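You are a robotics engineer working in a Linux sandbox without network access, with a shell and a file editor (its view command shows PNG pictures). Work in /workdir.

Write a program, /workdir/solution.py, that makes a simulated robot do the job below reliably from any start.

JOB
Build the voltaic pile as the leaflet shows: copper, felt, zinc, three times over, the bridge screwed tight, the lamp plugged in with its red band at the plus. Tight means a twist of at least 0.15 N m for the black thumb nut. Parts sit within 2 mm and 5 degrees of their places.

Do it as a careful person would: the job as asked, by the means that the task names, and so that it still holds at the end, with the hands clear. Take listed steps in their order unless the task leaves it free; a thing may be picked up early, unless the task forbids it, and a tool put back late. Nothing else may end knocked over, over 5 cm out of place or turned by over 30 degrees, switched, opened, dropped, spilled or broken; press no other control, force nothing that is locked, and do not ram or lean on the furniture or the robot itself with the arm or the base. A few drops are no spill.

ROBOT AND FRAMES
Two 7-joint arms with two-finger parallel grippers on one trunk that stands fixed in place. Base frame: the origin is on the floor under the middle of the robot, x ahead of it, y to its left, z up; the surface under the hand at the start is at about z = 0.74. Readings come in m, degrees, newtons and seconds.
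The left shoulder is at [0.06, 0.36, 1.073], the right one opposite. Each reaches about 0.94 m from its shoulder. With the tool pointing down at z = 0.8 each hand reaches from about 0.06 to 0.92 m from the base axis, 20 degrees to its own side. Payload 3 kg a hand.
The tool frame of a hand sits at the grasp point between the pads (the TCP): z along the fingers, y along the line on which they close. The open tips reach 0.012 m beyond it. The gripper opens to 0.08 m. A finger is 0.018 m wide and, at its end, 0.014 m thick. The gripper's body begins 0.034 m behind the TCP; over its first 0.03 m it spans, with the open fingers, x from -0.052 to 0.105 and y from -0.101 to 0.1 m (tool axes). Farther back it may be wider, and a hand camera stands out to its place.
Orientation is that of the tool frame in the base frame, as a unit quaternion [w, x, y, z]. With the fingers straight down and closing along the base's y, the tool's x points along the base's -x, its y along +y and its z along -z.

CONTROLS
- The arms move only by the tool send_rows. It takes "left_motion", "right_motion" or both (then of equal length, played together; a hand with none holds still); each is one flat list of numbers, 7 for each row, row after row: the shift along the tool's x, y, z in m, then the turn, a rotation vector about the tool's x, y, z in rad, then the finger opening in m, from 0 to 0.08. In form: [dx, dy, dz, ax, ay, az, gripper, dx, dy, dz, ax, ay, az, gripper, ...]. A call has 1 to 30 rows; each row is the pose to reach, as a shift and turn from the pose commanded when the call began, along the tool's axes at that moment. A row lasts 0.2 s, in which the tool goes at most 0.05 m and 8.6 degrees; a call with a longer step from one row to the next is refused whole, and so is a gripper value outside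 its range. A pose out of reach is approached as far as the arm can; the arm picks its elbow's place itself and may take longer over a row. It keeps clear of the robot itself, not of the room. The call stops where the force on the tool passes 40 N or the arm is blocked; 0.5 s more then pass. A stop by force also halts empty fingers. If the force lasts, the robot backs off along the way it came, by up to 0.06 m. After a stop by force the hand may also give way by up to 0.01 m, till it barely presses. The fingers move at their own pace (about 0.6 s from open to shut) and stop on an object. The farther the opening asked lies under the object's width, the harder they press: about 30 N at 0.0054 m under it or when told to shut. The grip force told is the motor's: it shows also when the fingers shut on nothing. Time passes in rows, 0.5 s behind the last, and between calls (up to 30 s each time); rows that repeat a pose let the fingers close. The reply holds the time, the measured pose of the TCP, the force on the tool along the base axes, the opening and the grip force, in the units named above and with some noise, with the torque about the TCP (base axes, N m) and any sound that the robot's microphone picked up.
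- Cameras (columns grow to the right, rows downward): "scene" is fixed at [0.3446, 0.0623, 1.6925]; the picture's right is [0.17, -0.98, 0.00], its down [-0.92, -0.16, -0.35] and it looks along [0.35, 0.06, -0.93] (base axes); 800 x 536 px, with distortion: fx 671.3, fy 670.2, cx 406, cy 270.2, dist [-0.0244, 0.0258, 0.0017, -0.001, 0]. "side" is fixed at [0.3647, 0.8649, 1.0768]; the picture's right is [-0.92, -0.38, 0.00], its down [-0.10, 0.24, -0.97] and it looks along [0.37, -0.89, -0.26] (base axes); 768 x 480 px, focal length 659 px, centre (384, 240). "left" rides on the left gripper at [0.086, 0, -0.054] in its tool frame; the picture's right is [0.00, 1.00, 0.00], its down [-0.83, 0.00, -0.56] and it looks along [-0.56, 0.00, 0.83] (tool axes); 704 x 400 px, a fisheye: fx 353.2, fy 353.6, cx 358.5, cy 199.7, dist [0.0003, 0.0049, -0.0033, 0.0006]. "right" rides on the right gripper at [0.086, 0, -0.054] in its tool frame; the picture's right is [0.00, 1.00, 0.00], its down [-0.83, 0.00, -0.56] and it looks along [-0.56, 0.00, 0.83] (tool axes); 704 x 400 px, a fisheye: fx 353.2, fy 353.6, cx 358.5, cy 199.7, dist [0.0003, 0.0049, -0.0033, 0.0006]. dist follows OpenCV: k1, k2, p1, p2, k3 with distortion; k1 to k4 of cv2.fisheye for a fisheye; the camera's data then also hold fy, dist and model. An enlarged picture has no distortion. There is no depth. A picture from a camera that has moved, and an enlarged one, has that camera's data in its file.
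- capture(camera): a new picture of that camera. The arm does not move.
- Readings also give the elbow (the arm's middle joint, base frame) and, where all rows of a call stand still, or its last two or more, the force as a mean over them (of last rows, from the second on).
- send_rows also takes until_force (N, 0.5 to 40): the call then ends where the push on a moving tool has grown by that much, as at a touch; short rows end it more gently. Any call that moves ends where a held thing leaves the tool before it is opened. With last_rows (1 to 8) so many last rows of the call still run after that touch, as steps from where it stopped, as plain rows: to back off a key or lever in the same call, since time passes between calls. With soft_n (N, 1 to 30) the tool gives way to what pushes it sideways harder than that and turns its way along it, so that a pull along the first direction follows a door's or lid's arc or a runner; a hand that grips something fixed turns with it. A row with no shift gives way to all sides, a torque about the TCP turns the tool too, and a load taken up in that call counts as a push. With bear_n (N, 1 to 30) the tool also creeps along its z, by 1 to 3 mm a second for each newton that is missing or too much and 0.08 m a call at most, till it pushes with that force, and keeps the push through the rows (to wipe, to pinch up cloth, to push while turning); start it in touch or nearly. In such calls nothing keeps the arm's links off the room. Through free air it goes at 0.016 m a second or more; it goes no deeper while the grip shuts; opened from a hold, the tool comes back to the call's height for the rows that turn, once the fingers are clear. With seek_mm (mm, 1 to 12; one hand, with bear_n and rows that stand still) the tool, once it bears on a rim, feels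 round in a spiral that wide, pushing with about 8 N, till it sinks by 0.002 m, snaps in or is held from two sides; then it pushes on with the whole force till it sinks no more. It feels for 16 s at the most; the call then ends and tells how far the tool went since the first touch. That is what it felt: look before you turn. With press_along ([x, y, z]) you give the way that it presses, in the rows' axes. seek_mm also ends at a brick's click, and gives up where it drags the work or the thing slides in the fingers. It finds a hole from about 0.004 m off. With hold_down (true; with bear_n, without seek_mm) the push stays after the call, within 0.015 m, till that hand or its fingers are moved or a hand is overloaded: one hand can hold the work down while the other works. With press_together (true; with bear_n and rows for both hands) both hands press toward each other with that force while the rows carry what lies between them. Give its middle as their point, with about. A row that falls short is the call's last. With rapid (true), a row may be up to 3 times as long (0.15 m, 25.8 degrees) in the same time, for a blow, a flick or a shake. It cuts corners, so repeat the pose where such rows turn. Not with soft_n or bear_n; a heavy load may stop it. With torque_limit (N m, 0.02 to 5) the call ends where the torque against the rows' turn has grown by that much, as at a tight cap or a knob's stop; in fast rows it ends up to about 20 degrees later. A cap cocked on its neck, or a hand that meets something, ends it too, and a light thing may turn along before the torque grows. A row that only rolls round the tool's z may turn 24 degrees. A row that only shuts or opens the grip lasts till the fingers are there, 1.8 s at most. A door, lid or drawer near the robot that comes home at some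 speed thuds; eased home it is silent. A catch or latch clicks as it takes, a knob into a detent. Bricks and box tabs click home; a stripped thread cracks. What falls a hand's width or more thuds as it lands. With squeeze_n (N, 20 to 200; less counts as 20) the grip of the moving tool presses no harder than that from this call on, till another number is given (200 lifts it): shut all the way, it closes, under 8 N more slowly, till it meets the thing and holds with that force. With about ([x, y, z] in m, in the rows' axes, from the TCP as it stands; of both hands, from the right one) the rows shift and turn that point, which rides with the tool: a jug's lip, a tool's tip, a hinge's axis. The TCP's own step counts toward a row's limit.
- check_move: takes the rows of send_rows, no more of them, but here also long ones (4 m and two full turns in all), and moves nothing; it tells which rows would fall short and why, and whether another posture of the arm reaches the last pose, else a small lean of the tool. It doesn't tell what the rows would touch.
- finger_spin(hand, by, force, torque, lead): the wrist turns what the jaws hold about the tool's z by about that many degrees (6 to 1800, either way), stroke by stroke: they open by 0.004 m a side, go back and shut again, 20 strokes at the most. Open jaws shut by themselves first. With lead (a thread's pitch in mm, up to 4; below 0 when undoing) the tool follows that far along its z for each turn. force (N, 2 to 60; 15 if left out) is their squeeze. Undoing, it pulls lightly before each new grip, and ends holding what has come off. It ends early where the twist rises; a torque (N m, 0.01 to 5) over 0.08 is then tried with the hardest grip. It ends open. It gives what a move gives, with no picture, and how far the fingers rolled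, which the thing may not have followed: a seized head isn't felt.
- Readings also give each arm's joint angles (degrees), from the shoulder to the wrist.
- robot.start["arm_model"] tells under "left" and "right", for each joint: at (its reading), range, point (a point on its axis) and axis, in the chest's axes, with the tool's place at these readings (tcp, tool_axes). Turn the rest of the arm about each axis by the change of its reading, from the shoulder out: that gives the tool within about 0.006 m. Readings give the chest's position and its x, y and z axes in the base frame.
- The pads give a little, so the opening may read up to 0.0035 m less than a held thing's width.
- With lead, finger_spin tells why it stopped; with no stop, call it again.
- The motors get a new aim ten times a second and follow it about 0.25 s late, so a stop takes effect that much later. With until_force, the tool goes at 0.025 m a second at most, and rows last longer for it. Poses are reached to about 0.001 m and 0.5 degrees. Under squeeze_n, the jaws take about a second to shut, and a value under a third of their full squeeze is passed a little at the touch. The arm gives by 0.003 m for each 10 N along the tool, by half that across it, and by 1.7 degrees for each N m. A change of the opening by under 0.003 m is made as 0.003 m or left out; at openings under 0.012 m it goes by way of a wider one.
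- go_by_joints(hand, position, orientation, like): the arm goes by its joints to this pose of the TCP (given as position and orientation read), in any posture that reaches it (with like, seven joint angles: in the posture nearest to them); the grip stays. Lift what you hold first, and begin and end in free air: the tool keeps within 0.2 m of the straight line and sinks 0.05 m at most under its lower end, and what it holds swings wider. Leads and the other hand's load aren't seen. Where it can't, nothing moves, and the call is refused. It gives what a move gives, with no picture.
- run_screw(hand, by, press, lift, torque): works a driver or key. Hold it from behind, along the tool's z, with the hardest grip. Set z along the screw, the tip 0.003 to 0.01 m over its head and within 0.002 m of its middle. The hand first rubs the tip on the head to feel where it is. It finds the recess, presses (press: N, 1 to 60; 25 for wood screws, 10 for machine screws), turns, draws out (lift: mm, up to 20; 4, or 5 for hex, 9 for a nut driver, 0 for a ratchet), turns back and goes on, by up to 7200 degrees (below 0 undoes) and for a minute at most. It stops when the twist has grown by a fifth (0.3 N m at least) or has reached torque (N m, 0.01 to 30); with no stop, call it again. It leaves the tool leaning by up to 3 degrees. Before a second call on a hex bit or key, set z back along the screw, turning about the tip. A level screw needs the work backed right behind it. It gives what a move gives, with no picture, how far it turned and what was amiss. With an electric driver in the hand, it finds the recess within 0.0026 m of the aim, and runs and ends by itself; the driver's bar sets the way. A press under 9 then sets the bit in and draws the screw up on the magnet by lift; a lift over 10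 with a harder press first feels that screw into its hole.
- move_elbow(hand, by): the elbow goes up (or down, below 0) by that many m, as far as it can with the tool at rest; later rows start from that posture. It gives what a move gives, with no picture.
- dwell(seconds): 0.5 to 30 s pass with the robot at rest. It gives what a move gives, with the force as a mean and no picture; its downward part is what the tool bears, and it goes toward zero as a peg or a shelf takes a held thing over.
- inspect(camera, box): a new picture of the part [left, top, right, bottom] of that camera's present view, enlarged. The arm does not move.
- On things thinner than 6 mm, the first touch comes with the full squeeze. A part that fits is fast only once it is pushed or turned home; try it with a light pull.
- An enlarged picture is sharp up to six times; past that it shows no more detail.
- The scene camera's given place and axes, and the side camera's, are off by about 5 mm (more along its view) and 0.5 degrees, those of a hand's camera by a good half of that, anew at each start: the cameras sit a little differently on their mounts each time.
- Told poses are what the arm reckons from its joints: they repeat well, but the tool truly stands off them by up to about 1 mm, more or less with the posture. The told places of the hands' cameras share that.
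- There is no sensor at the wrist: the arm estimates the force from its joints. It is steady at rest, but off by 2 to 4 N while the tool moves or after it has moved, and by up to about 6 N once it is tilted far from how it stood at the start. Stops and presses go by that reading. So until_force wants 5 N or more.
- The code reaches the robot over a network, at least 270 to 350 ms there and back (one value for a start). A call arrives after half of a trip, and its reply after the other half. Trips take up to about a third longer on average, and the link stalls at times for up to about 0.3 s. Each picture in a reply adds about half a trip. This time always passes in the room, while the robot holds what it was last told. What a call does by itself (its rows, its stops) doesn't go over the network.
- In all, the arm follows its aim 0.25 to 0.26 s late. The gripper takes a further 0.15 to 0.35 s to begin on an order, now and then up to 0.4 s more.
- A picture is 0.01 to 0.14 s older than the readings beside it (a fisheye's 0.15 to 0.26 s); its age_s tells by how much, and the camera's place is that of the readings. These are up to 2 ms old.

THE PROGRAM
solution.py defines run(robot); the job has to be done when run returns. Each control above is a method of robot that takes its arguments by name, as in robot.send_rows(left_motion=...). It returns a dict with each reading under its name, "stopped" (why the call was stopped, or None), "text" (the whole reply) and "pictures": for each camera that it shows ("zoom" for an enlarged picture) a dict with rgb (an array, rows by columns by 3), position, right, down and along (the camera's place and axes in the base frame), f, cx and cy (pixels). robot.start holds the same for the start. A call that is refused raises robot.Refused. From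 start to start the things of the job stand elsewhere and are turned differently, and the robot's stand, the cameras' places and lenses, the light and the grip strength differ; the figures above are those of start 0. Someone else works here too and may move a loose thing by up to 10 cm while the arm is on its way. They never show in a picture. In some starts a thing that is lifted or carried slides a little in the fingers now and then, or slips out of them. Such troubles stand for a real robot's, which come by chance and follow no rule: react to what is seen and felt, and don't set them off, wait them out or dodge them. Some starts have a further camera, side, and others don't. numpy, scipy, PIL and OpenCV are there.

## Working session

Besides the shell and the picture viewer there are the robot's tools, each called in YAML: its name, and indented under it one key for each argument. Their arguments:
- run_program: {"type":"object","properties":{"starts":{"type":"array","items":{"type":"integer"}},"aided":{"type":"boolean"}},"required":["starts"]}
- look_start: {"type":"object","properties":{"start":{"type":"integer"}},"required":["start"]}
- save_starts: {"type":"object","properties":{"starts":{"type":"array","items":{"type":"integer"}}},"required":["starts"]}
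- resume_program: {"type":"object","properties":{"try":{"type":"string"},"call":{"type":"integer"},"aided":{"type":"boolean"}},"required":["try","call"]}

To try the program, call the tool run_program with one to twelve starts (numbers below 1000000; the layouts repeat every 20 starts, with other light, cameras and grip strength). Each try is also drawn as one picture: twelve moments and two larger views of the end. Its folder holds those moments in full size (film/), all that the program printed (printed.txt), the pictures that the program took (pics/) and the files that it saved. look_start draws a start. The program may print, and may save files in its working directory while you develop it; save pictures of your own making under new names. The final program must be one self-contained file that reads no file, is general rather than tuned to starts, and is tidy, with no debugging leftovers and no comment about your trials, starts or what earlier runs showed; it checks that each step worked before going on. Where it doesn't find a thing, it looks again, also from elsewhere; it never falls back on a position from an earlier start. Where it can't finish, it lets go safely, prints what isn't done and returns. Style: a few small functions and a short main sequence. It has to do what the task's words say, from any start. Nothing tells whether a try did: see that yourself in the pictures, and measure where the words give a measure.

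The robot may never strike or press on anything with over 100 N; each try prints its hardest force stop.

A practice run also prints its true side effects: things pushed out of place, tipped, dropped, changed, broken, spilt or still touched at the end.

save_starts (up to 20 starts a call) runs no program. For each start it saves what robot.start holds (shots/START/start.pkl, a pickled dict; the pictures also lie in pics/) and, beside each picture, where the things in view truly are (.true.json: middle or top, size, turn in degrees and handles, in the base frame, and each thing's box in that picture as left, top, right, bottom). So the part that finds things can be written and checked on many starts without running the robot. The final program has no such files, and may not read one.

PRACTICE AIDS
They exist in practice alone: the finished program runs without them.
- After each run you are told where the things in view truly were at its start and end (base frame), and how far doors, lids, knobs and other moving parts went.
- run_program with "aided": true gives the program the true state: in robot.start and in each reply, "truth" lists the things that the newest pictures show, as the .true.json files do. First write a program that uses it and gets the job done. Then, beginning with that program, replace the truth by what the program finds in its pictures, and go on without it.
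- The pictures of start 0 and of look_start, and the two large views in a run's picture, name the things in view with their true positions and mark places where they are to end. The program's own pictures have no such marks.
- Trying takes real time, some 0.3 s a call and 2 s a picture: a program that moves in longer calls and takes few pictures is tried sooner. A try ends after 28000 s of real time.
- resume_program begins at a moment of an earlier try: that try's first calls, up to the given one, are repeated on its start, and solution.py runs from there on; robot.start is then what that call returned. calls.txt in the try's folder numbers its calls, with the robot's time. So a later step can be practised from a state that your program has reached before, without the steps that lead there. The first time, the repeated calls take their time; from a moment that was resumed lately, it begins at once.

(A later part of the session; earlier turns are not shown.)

```bash
cd /workdir/dev; cat p5_bench.py
```

```text
# ---------------------------------------------------------------- what stands and lies where

@dataclass(eq=False)
class Part:
    kind: str
    pose: np.ndarray
    quality: float = 1.0

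    def overlaps(self, other):
        a, b = MODELS[self.kind], MODELS[other.kind]
        return np.hypot(*(a.centre(self.pose) - b.centre(other.pose))[:2]) < 0.7 * (min(a.half[:2]) + min(b.half[:2])) * MM


def leaflet_steps():
    """The parts in the order in which they go on, each with its seat on the stand."""
    steps, height = [], PLATE_TOP
    for kind in ("copper", "felt", "zinc") * 3:
        steps.append(Part(kind, shift(POST_X, 0, height)))
        height += 2 * MODELS[kind].half[2]
    steps.append(Part("bridge", shift((POST_X + STUD_X) / 2, 0, height)))
    steps += [Part("nut", shift(x, 0, height + 4)) for x in (POST_X, STUD_X)]
    return steps + [Part("plug", shift(SOCKET_X))]


class Relief:
    """The heights of the things on the table. Behind them the leaflet leans back from x = wall."""
    CORNER, CELL = np.array([0.1, -0.9]), 2 * MM

    def __init__(self, things, wall):
        heights = np.full((900, 550), TABLE, np.float32)
        for points in sorted(things, key=lambda points: points[:, 2].max()):
            cv2.fillConvexPoly(heights, cv2.convexHull(self.cells(points)), points[:, 2].max())
        slope = TABLE + 1.25 * (self.CORNER[0] + np.arange(550) * self.CELL - wall)
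        heights = np.maximum(heights, slope.astype(np.float32))
        self.layers = [cv2.dilate(heights, cv2.getStructuringElement(cv2.MORPH_ELLIPSE, (n, n))) for n in (3, 7)]

    def cells(self, points):
        return np.clip((points[..., :2] - self.CORNER) / self.CELL + 0.5, 0, (549, 899)).astype(np.int32)

    def room(self, poses, points):
        """For each pose, the least height of the points over what is under them (mm): closely and widely taken."""
        points = carry(poses.astype(np.float32), points.astype(np.float32))
        col, row = np.moveaxis(self.cells(points), -1, 0)
        return [(points[..., 2] - layer[row, col]).min(-1) / MM for layer in self.layers]


class Bench:
    """The two arms, and all that they have seen."""

    def __init__(self, robot):
        self.arms = [Arm(robot, "left"), Arm(robot, "right")]
        self.todo, self.placed, self.loose, self.lost = leaflet_steps(), [], [], Counter()
        self.stand, self.holder, self.boards, self.wall = None, None, [], 1.0
        self.arm, self.aim, self.failed, self.tight = None, None, [], False
        self.last_seen = np.array([0.65, -0.4, TABLE])

    def use(self, arm):
        for other in self.arms:
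            if other is not arm:
                other.park()
        self.arm = arm
        return arm

    def arm_for(self, point):
        return self.arms[int(point[1] < 0.1)]

    def get_ready(self):
        for arm in self.arms:
            self.use(arm).watch(np.array([0.47, 0.2 * arm.sign, TABLE]))
            arm.wood = arm.look().wood
            self.stand = keep_trying(lambda: calibrate(arm, self.find_stand(arm)), 3)
        self.search()
        self.note_boards()
        if self.holder is None:
            raise Mishap("the bridge isn't to be seen")
        self.use(self.arm_for(self.holder[:3, 3])).watch(self.holder[:3, 3], 170)
        self.check_holder(self.arm)

    def find_stand(self, arm):
        for x, y, yaw in ((0.65, 0.08, 0), (0.6, -0.05, 30), (0.6, 0.2, -30), (0.5, 0.08, 0)):
            spot = np.array([x, y, TABLE])
            arm.watch(spot, 300, yaw)
            for T, _ in detect(arm.look(), MODELS["stand"], spot, 280):
                T = levelled(T)
                T, share = best_fit(arm.look_at(MODELS["stand"], T), MODELS["stand"], T, np.array([3, 3, 3, 1, 1, 2]), enough=0.5)
                if share > 0.35:
                    return levelled(T)
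        raise Mishap("the stand isn't to be seen")

    def check_stand(self, arm):
        """Measures the stand anew, and looks for it if it is gone. Gives the motion from its old pose to the new."""
        model, old = MODELS["stand"], self.stand
        T, share = best_fit(arm.look_at(model, old), model, old, np.array([2, 2, 0.2, 0.05, 0.05, 1]), enough=0.35)
        self.stand = T if share > 0.3 else self.find_stand(arm)
        self.stand[2, 3] = old[2, 3]
        return self.stand @ inv(old)

    def check_holder(self, arm):
        """Measures the plug's holder anew, unless it is hidden. Gives the motion from its old pose to the new."""
        model, old = MODELS["holder"], self.holder
        T, share = best_fit(arm.look(old[:3, 3], 45), model, old, np.array([5, 5, 0.5, 0.05, 0.05, 3]))
        self.holder = T if share > 0.5 else old
        return self.holder @ inv(old)

    def free_spot(self, arm):
        """A pose of the hand, upright, over bare table."""
        relief, spots = self.relief(), [np.array([x, y * arm.sign, TABLE]) for x in (0.47, 0.41) for y in (0.2, 0.1, 0.3)]
        spot = max(spots, key=lambda spot: relief.room(pose(spot), np.vstack([drum(r) for r in range(0, 110, 10)]))[1])
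        return hand_pose(spot, arm.bearing(spot))

    def over_stand(self, x, height, arms):
        """The arm that best reaches that point over the stand's middle line, and its pose with the jaws across the line."""
        hands = [hand_pose((self.stand @ shift(x, 0, height))[:3, 3], heading(self.stand) + yaw) for yaw in (0, 180)]
        return min(product(arms, hands), key=lambda way: (way[0].strain(way[1]), abs(way[0].twist(way[1])[0])))

    def missing(self):
        known = [part.kind for part in self.loose] + [arm.load for arm in self.arms]
        return Counter(step.kind for step in self.todo) - Counter(known)

    def search(self):
        """Looks the table over, beginning where something was last seen, till all parts are accounted for."""
        inner = [np.array([x, y, TABLE]) for x in (0.54, 0.73) for y in (-0.32, -0.14, 0.04, 0.22, 0.4)]
        outer = [np.array([x, y, TABLE]) for x in (0.37, 0.63, 0.8) for y in (-0.38, -0.22, -0.05, 0.13, 0.31, 0.5)]
        for spots, yaw in (([self.last_seen] * bool(self.boards), 0), (inner, 0), (outer, 40)):
            for spot in sorted(spots, key=lambda spot: np.linalg.norm((spot - self.last_seen) * [1, 2, 0])):
                self.lost &= self.missing()
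                if self.missing() == self.lost:
                    return
                with suppress(Mishap):
                    self.scan(spot, yaw)
        self.lost = self.missing()

    def scan(self, spot, yaw):
        """Renews what is known of the loose parts round a spot."""
        arm = self.use(self.arm_for(spot))
        arm.watch(spot, yaw=yaw * -arm.sign)
        view, found = arm.look(spot, 150), []
        for kind in Counter(step.kind for step in self.todo):
            for T, _ in detect(view, MODELS[kind], spot, 150):
                known = [part for part in self.loose if part.kind == kind and apart(part.pose, T) < 6 and part.quality > 0.6]
                if known or self.on_post(T):
                    found += known
                else:
                    found += [part for part in [look_closely(arm, kind, T)] if part and part.quality > 0.45]
        found += [part for part in self.loose if apart(part.pose, pose(spot)) > 90]
        self.loose = []
        for part in sorted(found, key=lambda part: -part.quality):
            if self.missing()[part.kind] and not any(map(part.overlaps, self.loose)):
                self.loose.append(part)

    def on_post(self, T):
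        return any(apart(T, self.stand @ shift(x)) < 15 for x in (POST_X, STUD_X))

    def note_boards(self):
        """The boards, their pegs and the plug's holder are where the parts first lie on them."""
        for part in self.loose:
            foot = pose([*part.pose[:2, 3], TABLE])
            if part.kind == "bridge":
                foot = foot @ turn("z", (heading(part.pose) + 90) % 180 - 90)
                self.holder = foot @ shift(-119, -4.5, HOLDER_TOP) @ turn("z", 90)
                self.boards += [carry(foot @ shift(-50, 15), block(111, 91, BOARD_TOP)), carry(self.holder, block(15, 22))]
                self.boards += [carry(foot @ shift(x), block(3.5, 17, 23)) for x in (-26.5, 21.5)]
            elif part.kind in ("copper", "felt", "zinc"):
                self.boards += [carry(foot, block(38, 38, BOARD_TOP)), carry(foot, drum(11, 21))]
        self.wall = max([points[:, 0].max() + 0.012 for points in self.boards] + [self.stand[0, 3] + 0.11])

    def relief(self, without=None):
        things = [carry(self.stand, block(110, 60)), carry(self.stand @ shift(STUD_X), drum(8, 46.5))]
        things += [carry(self.stand @ shift(x), drum(4, POST_TOP)) for x in (POST_X, STUD_X)]
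        things += [carry(self.stand @ step.pose, solid) for step in self.placed for solid in solids(step.kind)]
        things += [carry(part.pose, solid) for part in self.loose if part is not without for solid in solids(part.kind)]
        wall = max([self.wall] + [part.pose[0, 3] + 0.022 for part in [*self.loose, without] if part])
        return Relief(things + self.boards, wall)


def look_closely(arm, kind, T):
    """The part that an enlarged picture shows at or near the pose, if any."""
    model = MODELS[kind]
    view = arm.look_at(model, T)
    for best in detect(view, model, model.centre(T), 35, [T]):
        leaning = rated(view, model, *best_fit(view, model, best[0], LEANING, enough=0.9), 0.15)
        return Part(kind, *max(best, leaning, key=lambda found: found[1]))


def keep_trying(action, times):
    for _ in range(times - 1):
        try:
            return action()
        except Mishap as mishap:
            print(f"Trying again: {mishap}.")
    return action()


# ---------------------------------------------------------------- choosing hands and grips

def grips(kind):
    """The ways to hold a part: poses of the tool in the part's frame, and how little each one is liked."""
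    model, ways = MODELS[kind], []

    def add(jaws, lean, bite, aside=0.0, dislike=0.0):     # the fingertips go bite mm past the part's middle
        grip = shift(*model.middle) @ jaws @ turn("y", 180 + lean) @ shift(aside, 0, bite - 12)
        ways.append((grip, dislike + 0.2 * abs(bite - 3.5) + abs(aside) / 5))

    if kind == "plug":
        for yaw, lean, bite in product(range(0, 360, 90), range(0, 360, 10), (5.5, 3, 0.5)):
            add(turn("z", yaw), lean, bite, dislike=yaw % 180 > 0)
        for roll, lean in product((90, -90), range(0, 360, 15)):     # by its rim, clear of the lamp and the pins
            add(turn("x", roll), lean, -max(5.5, 3.5 + 9.5 * abs(np.cos(np.radians(lean)))))
    else:
        for offset, lean in product((0, -5, 5, -38, 38) if kind == "bridge" else (0,), range(-40, 50, 10)):
            low = (model.half[2] - 1 - 4 * abs(np.sin(np.radians(lean)))) / np.cos(np.radians(lean))
            add(shift(offset), lean, 3.5 if kind == "nut" else 4, dislike=abs(offset) / 20)
            add(shift(offset), lean, min(3.5, low), 5 * np.sign(lean), abs(offset) / 20)     # with the tips' corners, off a flat top
    return map(np.array, zip(*ways))


def jaws_for(kind, grip):
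    """The opening that clears the part."""
    model = MODELS[kind]
    across = abs(grip[..., :3, 1]) if model.symmetry > 1 else Y
    return 2 * across @ model.half + 8


class Route:
    """The ways to get a part to its seat. It may be put down and taken anew on the bare table in front,
    to change hands or the grip, and the plug also upright in its holder."""

    def __init__(self, bench, step, source=None):
        self.bench, self.kind, self.relief = bench, step.kind, bench.relief(source)
        model = MODELS[step.kind]
        self.turns = np.array([turn("z", a) for a in range(0, 360, max(model.symmetry, 15))])
        seat = step.pose if step.kind in ("nut", "plug") else shift(step.pose[0, 3] / MM, 0, POST_TOP - ON_POST)
        stops = [("seat", bench.stand @ seat)]
        if step.kind == "plug":
            stops += [("holder", bench.holder @ shift(z=3) @ turn("z", a)) for a in (0, 180)]
        for y in (-0.18, 0.03, 0.24):
            spots = [pose((x, y, TABLE)) for x in (0.47, 0.41)]
            free = [T for T in spots if self.relief.room(T, np.vstack([drum(r) for r in range(0, 70, 10)]))[1] > -1]
            places = [T @ turn("z", a) @ rest for T, a, rest in product(free[:1], range(0, model.symmetry, 30), model.rests)]
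            stops += [("table", T) for T in places if model.level(T) < 1]
        self.names, self.stops = np.array([name for name, _ in stops]), np.array([T for _, T in stops])
        self.grips, dislikes = grips(step.kind)
        costs = np.array([self.stop_costs(arm, self.grips).min(1) for arm in bench.arms])     # arm, stop, grip
        self.to_go = np.where(self.names == "seat", 0, np.inf)
        for _ in range(4):
            self.in_hand = (costs + self.to_go[:, None]).min(1) + dislikes
            self.to_go = np.minimum(self.to_go, 6 + (costs + self.in_hand[:, None]).min((0, 2)))

    def costs(self, arm, places, grips):
        """How awkward it is to hold the part at each place, in each of its like turns, with each grip."""
        hands = places[:, None, None] @ self.turns[:, None] @ grips
        costs = arm.strain(hands)
        jaws = np.broadcast_to(jaws_for(self.kind, grips).round(), costs.shape)
        for opening in np.unique(jaws):
            open_to = np.isfinite(costs) & (jaws == opening)
            close, wide = self.relief.room(hands[open_to], hand_shape(opening))
            costs[open_to] += np.where(close > 0.4, 2 * ramp(wide, 0.4, -2) + 0.5 * ramp(wide, 4, 0), np.inf)
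        for side, T in self.bench.failed:
            near = (np.linalg.norm(hands[..., :3, 3] - T[:3, 3], axis=-1) < 0.02) & (angle(hands[..., :3, 0], T[:3, 0]) < 25)
            costs += 3 * near * (side == arm.side)
        return costs

    def stop_costs(self, arm, grips):
        costs = self.costs(arm, self.stops, grips)
        tilt = angle(grips[:, :3, 2], -Z)
        centred = np.linalg.norm(grips[:, :2, 3], axis=1) < 2 * MM
        costs[0] += np.where((tilt < 4) & centred if self.kind == "nut" else tilt < 32, 0, np.inf)
        return costs

    def best_pick(self, part):
        """The cost, the arm and the grip for taking the part from where it lies."""
        costs = np.array([self.costs(arm, part.pose[None], self.grips)[0] for arm in self.bench.arms])
        costs += self.in_hand[:, None]
        arm, copy, grip = np.unravel_index(costs.argmin(), costs.shape)
        return costs.min(), self.bench.arms[arm], self.turns[copy] @ self.grips[grip]

    def best_stop(self, arm):
        """Where the part in the hand should go next: the stop's name and the part's pose there."""
        costs = self.stop_costs(arm, inv(arm.held)[None])[..., 0] + self.to_go[:, None]
        stop, copy = np.unravel_index(costs.argmin(), costs.shape)
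        return (self.names[stop], self.stops[stop] @ self.turns[copy]) if np.isfinite(costs.min()) else (None, None)
```

```bash
cd /workdir/dev; cat p6_job.py; cat dbg.py drop.py
```

```text
# ---------------------------------------------------------------- taking and putting down

def pick_up(bench, step):
    """Takes a part for this step, with the hand and the grip that serve best."""
    bench.search()
    routes = {part: Route(bench, step, part) for part in bench.loose if part.kind == step.kind}
    if not routes:
        bench.lost.clear()
        raise Mishap(f"no {step.kind} is to be seen")
    part = min(routes, key=lambda part: routes[part].best_pick(part)[0])
    route, bench.last_seen = routes[part], part.pose[:3, 3]
    bench.loose.remove(part)
    for _ in range(4):
        cost, arm, grip = route.best_pick(part)
        if np.isinf(cost):
            raise Mishap(f"no hand can take the {step.kind} where it lies")
        bench.aim = arm.side, part.pose @ grip
        bench.use(arm).travel(shift(z=60) @ part.pose @ grip, jaws_for(step.kind, grip))
        expected, part = part.pose, look_closely(arm, step.kind, part.pose)
        if not part or part.quality < 0.33:
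            raise Mishap(f"the {step.kind} is no longer where it was")
        part.pose = MODELS[step.kind].turned_like(part.pose, expected)
        if (gap(expected, part.pose) < (4, 6)).all():
            return close_on(arm, part, grip)
    raise Mishap(f"the views of the {step.kind} don't agree")


def close_on(arm, part, grip):
    model, hand, width = MODELS[part.kind], part.pose @ grip, arm.jaws - 8
    arm.move(shift(z=25) @ hand, 20, until_force=15)
    if not arm.move(hand, 5, until_force=8) and gap(arm.pose, hand)[0] > 2:
        arm.rise(30)
        raise Mishap(f"the hand met something on its way to the {part.kind}")
    arm.grip(0)
    if not (-11 if part.kind == "felt" else -4.5) < arm.opening - width < 2:
        arm.grip(width + 8)
        raise Mishap(f"the fingers didn't close well on the {part.kind}")
    arm.load, arm.held = part.kind, inv(arm.pose) @ part.pose
    if model.symmetry == 1:
        arm.held = arm.held @ turn("z", heading(arm.held))
    arm.held[1, 3] -= model.centre(arm.held)[1]
    arm.rise(20, 5)


def check_load(arm):
    """Measures how the part sits between the fingers. Tells whether it was seen."""
    model = MODELS[arm.load].squashed(arm.opening + 0.3) if arm.load == "felt" else MODELS[arm.load]
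    expected, axes = arm.pose @ arm.held, arm.pose[:3, :3]
    view = arm.look_at(model, expected)
    T, share = best_fit(view, model, expected, np.array([3, 0.7, 3, 0.5, 8, 0.5]), axes)
    unturned = fit(view, model, pose(T[:3, 3], expected[:3, :3]), (1, 0.7, 1, 0.05, 0.05, 0.05), axes=axes)
    if gap(expected, T)[1] < 4 and unturned[1] > share - 0.05:
        T, share = unturned
    seen = min(share, paint_match(view, model, T)[1]) > 0.35
    arm.held = inv(arm.pose) @ T if seen else arm.held
    return seen


def hover(bench, arm, step):
    """Brings the part over its next stop and measures both. Gives the stop's name and the part's pose there."""
    above = shift(z=49)
    for _ in range(4):
        name, place = Route(bench, step).best_stop(arm)
        if name is None:
            break
        arm.travel(above @ place @ inv(arm.held))
        if not check_load(arm):
            break
        if name == "seat":
            place = bench.check_stand(arm) @ place
        elif name == "holder":
            place = bench.check_holder(arm) @ place
        if (gap(arm.pose, above @ place @ inv(arm.held)) < (3 if arm.load == "nut" else 6, 4)).all():
            return name, place
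    return None, None


def approach(arm, hand, height):
    """Goes down in two stages, so that the arm settles just short of that height over the hand's pose."""
    for more in (15, 3):
        if not arm.move(shift(z=height + more) @ hand, 8, until_force=12):
            arm.rise(20)
            raise Mishap(f"the {arm.load} met something too soon")


def thread(arm, hand, at_least):
    """Lowers the part to the hand's pose. If it sticks more than at_least mm short, feels for the way in."""
    arm.move(hand, 3, until_force=10)
    for _ in range(2):
        if arm.height_over(hand) > at_least:
            arm.press(6, 3, seek_mm=2)
    if arm.height_over(hand) > at_least:
        arm.rise(25, 5)
        raise Mishap(f"the {arm.load} caught on the way in")


def lay_down(bench, arm, place=None):
    """Puts the part on the table, at the given pose or else on any free spot."""
    hand = place @ inv(arm.held) if place is not None else bench.free_spot(arm)
    arm.travel(shift(z=12 - (arm.underside(hand) - TABLE) / MM) @ hand)
    arm.rise(-13, 1, until_force=6)
    T = levelled(arm.pose @ arm.held, 30)
    bench.loose.append(Part(arm.load, shift(z=-MODELS[arm.load].level(T)) @ T))
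    arm.let_go()


def stand_in_holder(bench, arm, place):
    hand = place @ inv(arm.held)
    approach(arm, hand, PIN - 3)
    thread(arm, hand, 4)
    arm.let_go()
    bench.loose.append(Part("plug", shift(z=-3) @ place))


# ---------------------------------------------------------------- building

def slip_on(bench, arm, step, hand):
    """Threads a disc or the bridge on, and takes it as far down as the hand can go."""
    approach(arm, hand, ON_POST)
    if step.kind == "felt":     # the grip pinches its hole, so it slides down by itself
        thread(arm, hand, 4)
    else:
        depths = np.arange(0, POST_TOP - ON_POST - step.pose[2, 3] / MM, 0.5)
        room = bench.relief().room(np.array([shift(z=-depth) @ hand for depth in depths]), hand_shape(arm.opening + 6))[0]
        depth = depths[room > 2.5].max(initial=0)
        thread(arm, shift(z=-depth) @ hand, depth + 1)
    arm.let_go()


def screw_on(bench, arm, step, hand):
    approach(arm, hand, THREAD)
    arm.move(shift(z=3) @ hand, 1.5, until_force=6)
    bench.tight = tighten(arm, hand)


def tighten(arm, hand):
    """Runs the nut down, lightly at first, till the full twist has twice failed to turn it. Tells whether it came to that."""
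    height, firm = arm.height_over(hand), 0
    for _ in range(12):
        rolled, hard = arm.spin(15 if height > 1.5 else 40)
        height = max(0, height - rolled / 360 * PITCH)
        firm += hard and rolled < 25 and height < 1.5
        if firm == 2:
            return True
        arm.move(shift(z=height) @ hand, 5, until_force=10)
    return False


def plug_in(bench, arm, step, hand):
    approach(arm, hand, PIN)
    thread(arm, hand, PIN - 2)
    for force, sideways in ((28, 4), (30, 2)):
        arm.press(force, 12, soft_n=sideways)
        if "snap" in arm.reply.get("heard", ""):
            break
    arm.let_go()


def drive_home(bench, step):
    """Finishes a part that has stuck short of its seat: turns a nut on, pushes anything else with the fingertips."""
    x, z = POST_X if step.kind == "bridge" else step.pose[0, 3] / MM, step.pose[2, 3] / MM
    height = {"nut": z + 17, "plug": 24}.get(step.kind, max(z + 2 * MODELS[step.kind].half[2] + 12, POST_TOP - 32))
    arm, hand = bench.over_stand(x, height, bench.arms)
    bench.use(arm).travel(shift(z=POST_TOP + 45 - height) @ hand)
    hand = bench.check_stand(arm) @ hand
    arm.travel(shift(z=POST_TOP + 16 - height) @ hand, 38 if step.kind == "nut" else 14)
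    reached = arm.move(hand, 1.5, until_force=30 if step.kind == "plug" else 12)
    bench.tight = step.kind == "nut" and reached and tighten(arm, hand)


def is_seated(bench, step):
    """Looks, from up to three sides, whether the part sits on the stand as it should."""
    model, arm = MODELS[step.kind], bench.arm
    arm.rise(65 + 20 * (step.kind == "plug") - arm.height_over(bench.stand @ step.pose))
    for yaw in (None, -30, 40):
        if yaw:
            arm.watch((bench.stand @ step.pose)[:3, 3], 170, yaw * arm.sign, 0)
            bench.check_stand(arm)
        seat = bench.stand @ step.pose
        view = arm.look_at(model, seat)
        T, share = fit(view, model, seat, (0.7, 0.7, 3, 1, 1, 2), (4, 2.5, 1.5, 1, 0.6))
        if min(share, paint_match(view, model, T)[1]) > 0.38 and apart(T, seat) < 4 and -4 < difference(seat, T)[2] < 2.5:
            return bench.tight or step.kind != "nut"
    return False


def has_arrived(bench, step):
    """Tells whether a part that has just left the hand is in its place. If it lies nowhere else, it is driven home."""
    bench.last_seen, missing = bench.arm.pose[:3, 3], bench.missing()[step.kind]
    if missing == bench.lost[step.kind] or apart(bench.arm.pose, bench.stand @ step.pose) > 80:
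        return False
    if attempt(is_seated, bench, step):
        return True
    bench.search()
    if bench.missing()[step.kind] < missing:
        return False
    for _ in range(2):
        attempt(drive_home, bench, step)
        if attempt(is_seated, bench, step):
            return True
    raise Mishap(f"the {step.kind} is neither in its place nor anywhere else to be seen")


def advance(bench, step):
    """Takes the part one stop further: to its seat on the stand, or to where it can be gripped better."""
    arm = bench.arm
    name, place = hover(bench, arm, step)
    if name == "seat":
        bench.aim = arm.side, place @ inv(arm.held)
        {"nut": screw_on, "plug": plug_in}.get(step.kind, slip_on)(bench, arm, step, place @ inv(arm.held))
    else:
        (stand_in_holder if name == "holder" else lay_down)(bench, arm, place)


def attempt(action, bench, step):
    """Gives the action's result; a mishap is told, and the pose that led to it is avoided from then on."""
    try:
        return action(bench, step)
    except Mishap as mishap:
        print(f"Step {len(bench.placed) + 1}: {mishap}.")
        bench.failed += [bench.aim] if bench.aim else []


def install(bench, step):
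    """Does one step of the leaflet; after a mishap it is taken up again from how things then lie."""
    bench.failed, bench.tight = [], False
    for _ in range(10):
        if not bench.arm.load:
            attempt(pick_up, bench, step)
        if bench.arm.load:
            attempt(advance, bench, step)
            if has_arrived(bench, step):
                return
    raise Mishap(f"the {step.kind} wouldn't go on")


def draw_nearer(bench):
    """Slides the stand a little toward the robot by its stud, if its sockets are out of easy reach."""
    sockets = (bench.stand @ shift(SOCKET_X, 0, 20))[:3, 3]
    if min(arm.strain(hand_pose(sockets, arm.bearing(sockets))) for arm in bench.arms) < 3.2:
        return
    arm, hand = bench.over_stand(STUD_X, 33, [bench.arm_for(bench.holder[:3, 3])])
    bench.use(arm).travel(shift(z=77) @ hand, 32)
    hand = bench.check_stand(arm) @ hand
    arm.travel(shift(z=50) @ hand, 32)
    if arm.move(hand, 8, until_force=8):
        arm.grip(0)
        way = shift(*unit((arm.shoulder - sockets) * [1, 1, 0]) * 38)
        arm.move(way @ arm.pose, 4, until_force=25)
        bench.stand = way @ bench.stand
        arm.grip(32)
    arm.rise(75)
    bench.check_stand(arm)


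def clear_hands(bench):
    for arm in sorted(bench.arms, key=lambda arm: -arm.pose[0, 3]):
        with suppress(Mishap):
            if arm.load:
                lay_down(bench, arm)
        with suppress(Mishap):
            arm.park()


def run(robot):
    bench = Bench(robot)
    try:
        bench.get_ready()
        draw_nearer(bench)
        while bench.todo:
            install(bench, bench.todo[0])
            bench.placed.append(bench.todo.pop(0))
    except (Mishap, robot.Refused) as mishap:
        print(f"Giving up: {mishap}.")
    clear_hands(bench)
    print("Not done: " + ", ".join(step.kind for step in bench.todo) + "." if bench.todo else "The pile is built.")


# ==== debug harness
import sys,functools,time as _t
np.set_printoptions(suppress=True,precision=2,linewidth=250)
_truth=[]; _log=[None]; _n=[0]; _clock=[0,0]
def log(*a):
    if _log[0] is None: _log[0]=open('log.txt','w')
    print(f'[{_clock[1]} {_clock[0]:.0f}s]',*a,file=_log[0],flush=True)
def show(T): return f"{(T[:3,3]*1e3).round(1)} y{heading(T):.1f} t{angle(T[:3,2],Z):.1f}"
def _name(m): return next((k for k,v in MODELS.items() if v.half==m.half and v.seed==m.seed),'?')
def _overlay(view,model,T,tag):
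    im=np.clip(view.image,0,255).astype(np.uint8).copy()
    p,o,vis=edge_points(view,model.edges,T)
    for u in view.project(p)[vis]:
        if abs(u).max()<5000: cv2.circle(im,(int(round(u[0]*16)),int(round(u[1]*16))),16,(0,255,0),-1,cv2.LINE_AA,4)
    cv2.imwrite(f'o{_clock[1]:03d}_{tag}.jpg',im[...,::-1])
def _wrapfit(f):
    def g(view,model,start,*a,**k):
        T,q=f(view,model,start,*a,**k); who=sys._getframe(1).f_code.co_name
        if who not in('settle','best_fit','calibrate','look_closely'):
            pm=paint_match(view,model,T)[1] if model.paint is not None else 0
            log('  fit',who,_name(model),show(T),f'q{q:.2f} p{pm:.2f} d',difference(start,T).round(1)); _overlay(view,model,T,f'{who}_{_name(model)}_{q:.2f}')
        return T,q
    return g
fit,best_fit=map(_wrapfit,(fit,best_fit))
_lc=look_closely; _la=Arm.look_at; _lastview=[None]
def _la2(s,*a): _lastview[0]=_la(s,*a); return _lastview[0]
Arm.look_at=_la2
def look_closely(arm,kind,T):
    model=MODELS[kind]; p=_lc(arm,kind,T); view=_lastview[0]; who=sys._getframe(1).f_code.co_name
    U,q=(p.pose,p.quality) if p else (T,0)
    log('  fit',who,kind,show(U),f'q{q:.2f} p{paint_match(view,model,U)[1]:.2f} d',difference(T,model.turned_like(U,T)).round(1)); _overlay(view,model,U,f'{who}_{kind}_{q:.2f}')
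    return p
_print=print
def print(*a,**k):
    _print(*a,**k)
    if 'file' not in k: log('PRINT',*a)
class _Spy:
    def __init__(s,r): s.r=r; s.start=r.start; s.Refused=r.Refused
    def __getattr__(s,name):
        def call(**k):
            out=getattr(s.r,name)(**k); _clock[1]+=1; _clock[0]=out.get('clock',_clock[0])
            side=k.get('hand') or ('left' if 'left_motion' in k else 'right' if 'right_motion' in k else None)
            if 'truth' in out: _truth[:]=[out['truth']]
            if side:
                f=sys._getframe(1); names=[]
                while f and len(names)<6:
                    if f.f_code.co_name not in('send','move','<genexpr>','reach','rise','<lambda>'): names.append(f.f_code.co_name)
                    f=f.f_back
                log(side[0].upper(),'<'.join(names[:2]),np.round(np.array(out[side+'_position'])*1e3,1),'F',out[side+'_ft_force'],'o',round(out[side+'_opening']*1e3,1),out[side+'_grasp_force'],{a:b for a,b in k.items() if 'motion' not in a and a not in('hand','press_along')} or '',(out['stopped'] or '')[:110],out.get('heard',''),out.get('fingers rolled',''),'E%.0f'%(out[side+'_elbow'][1]*1e3))
            return out
        return call
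_run=run
def run(robot):
    t0=_t.process_time(); _run(_Spy(robot)); log('cpu',_t.process_time()-t0)
_bp=Route.best_pick; _bs=Route.best_stop
def _bs2(s,arm):
    n,T=_bs(s,arm); log('STOP',s.kind,n,T is not None and show(T@inv(arm.held))); return n,T
Route.best_stop=_bs2
_inst=install
def install(b,step):
    log('==== step',len(b.placed)+1,step.kind); return _inst(b,step)

# ==== drop injection
DROP_STEPS=set(range(1,14))
_st={'step':0,'done':set(),'rng':None}
_inst2=install
def install(b,step):
    _st['step']=len(b.placed)+1
    if _st['rng'] is None: _st['rng']=np.random.default_rng(int(abs(b.stand[0,3])*1e7))
    return _inst2(b,step)
_send=Arm.send
def _send2(self,poses,start,**o):
    s=_st['step']
    if self.load and s in DROP_STEPS and s not in _st['done'] and not o and apart(poses[-1],start)>50:
        _st['done'].add(s); n=len(poses); k=int(_st['rng'].integers(0,max(1,n-3))); poses=list(poses[:k+2])
        steps=inv(start)@np.array(poses); g=np.full(len(steps),0.); g[k:]=(self.opening+5)*MM
        rows=np.column_stack([steps[:,:3,3],Rotation.from_matrix(steps[:,:3,:3]).as_rotvec(),g])
        self.note(self.robot.send_rows(**{self.side+'_motion':rows.ravel().tolist()}))
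        log('DROP',self.load,show(self.pose)); self.note(self.robot.dwell(seconds=1))
        self.note(self.robot.dwell(seconds=2)); r=self.robot.capture(camera='scene'); t=r.get('truth') or []
        if isinstance(t,dict): t=t.get('things',t)
        log('TRUTH',[(x['centre'],x['tilt']) for x in t if self.load in x['name'] and 'board' not in x['name']])
        return _send(self,[self.pose]*2,self.pose)
    return _send(self,poses,start,**o)
Arm.send=_send2
```

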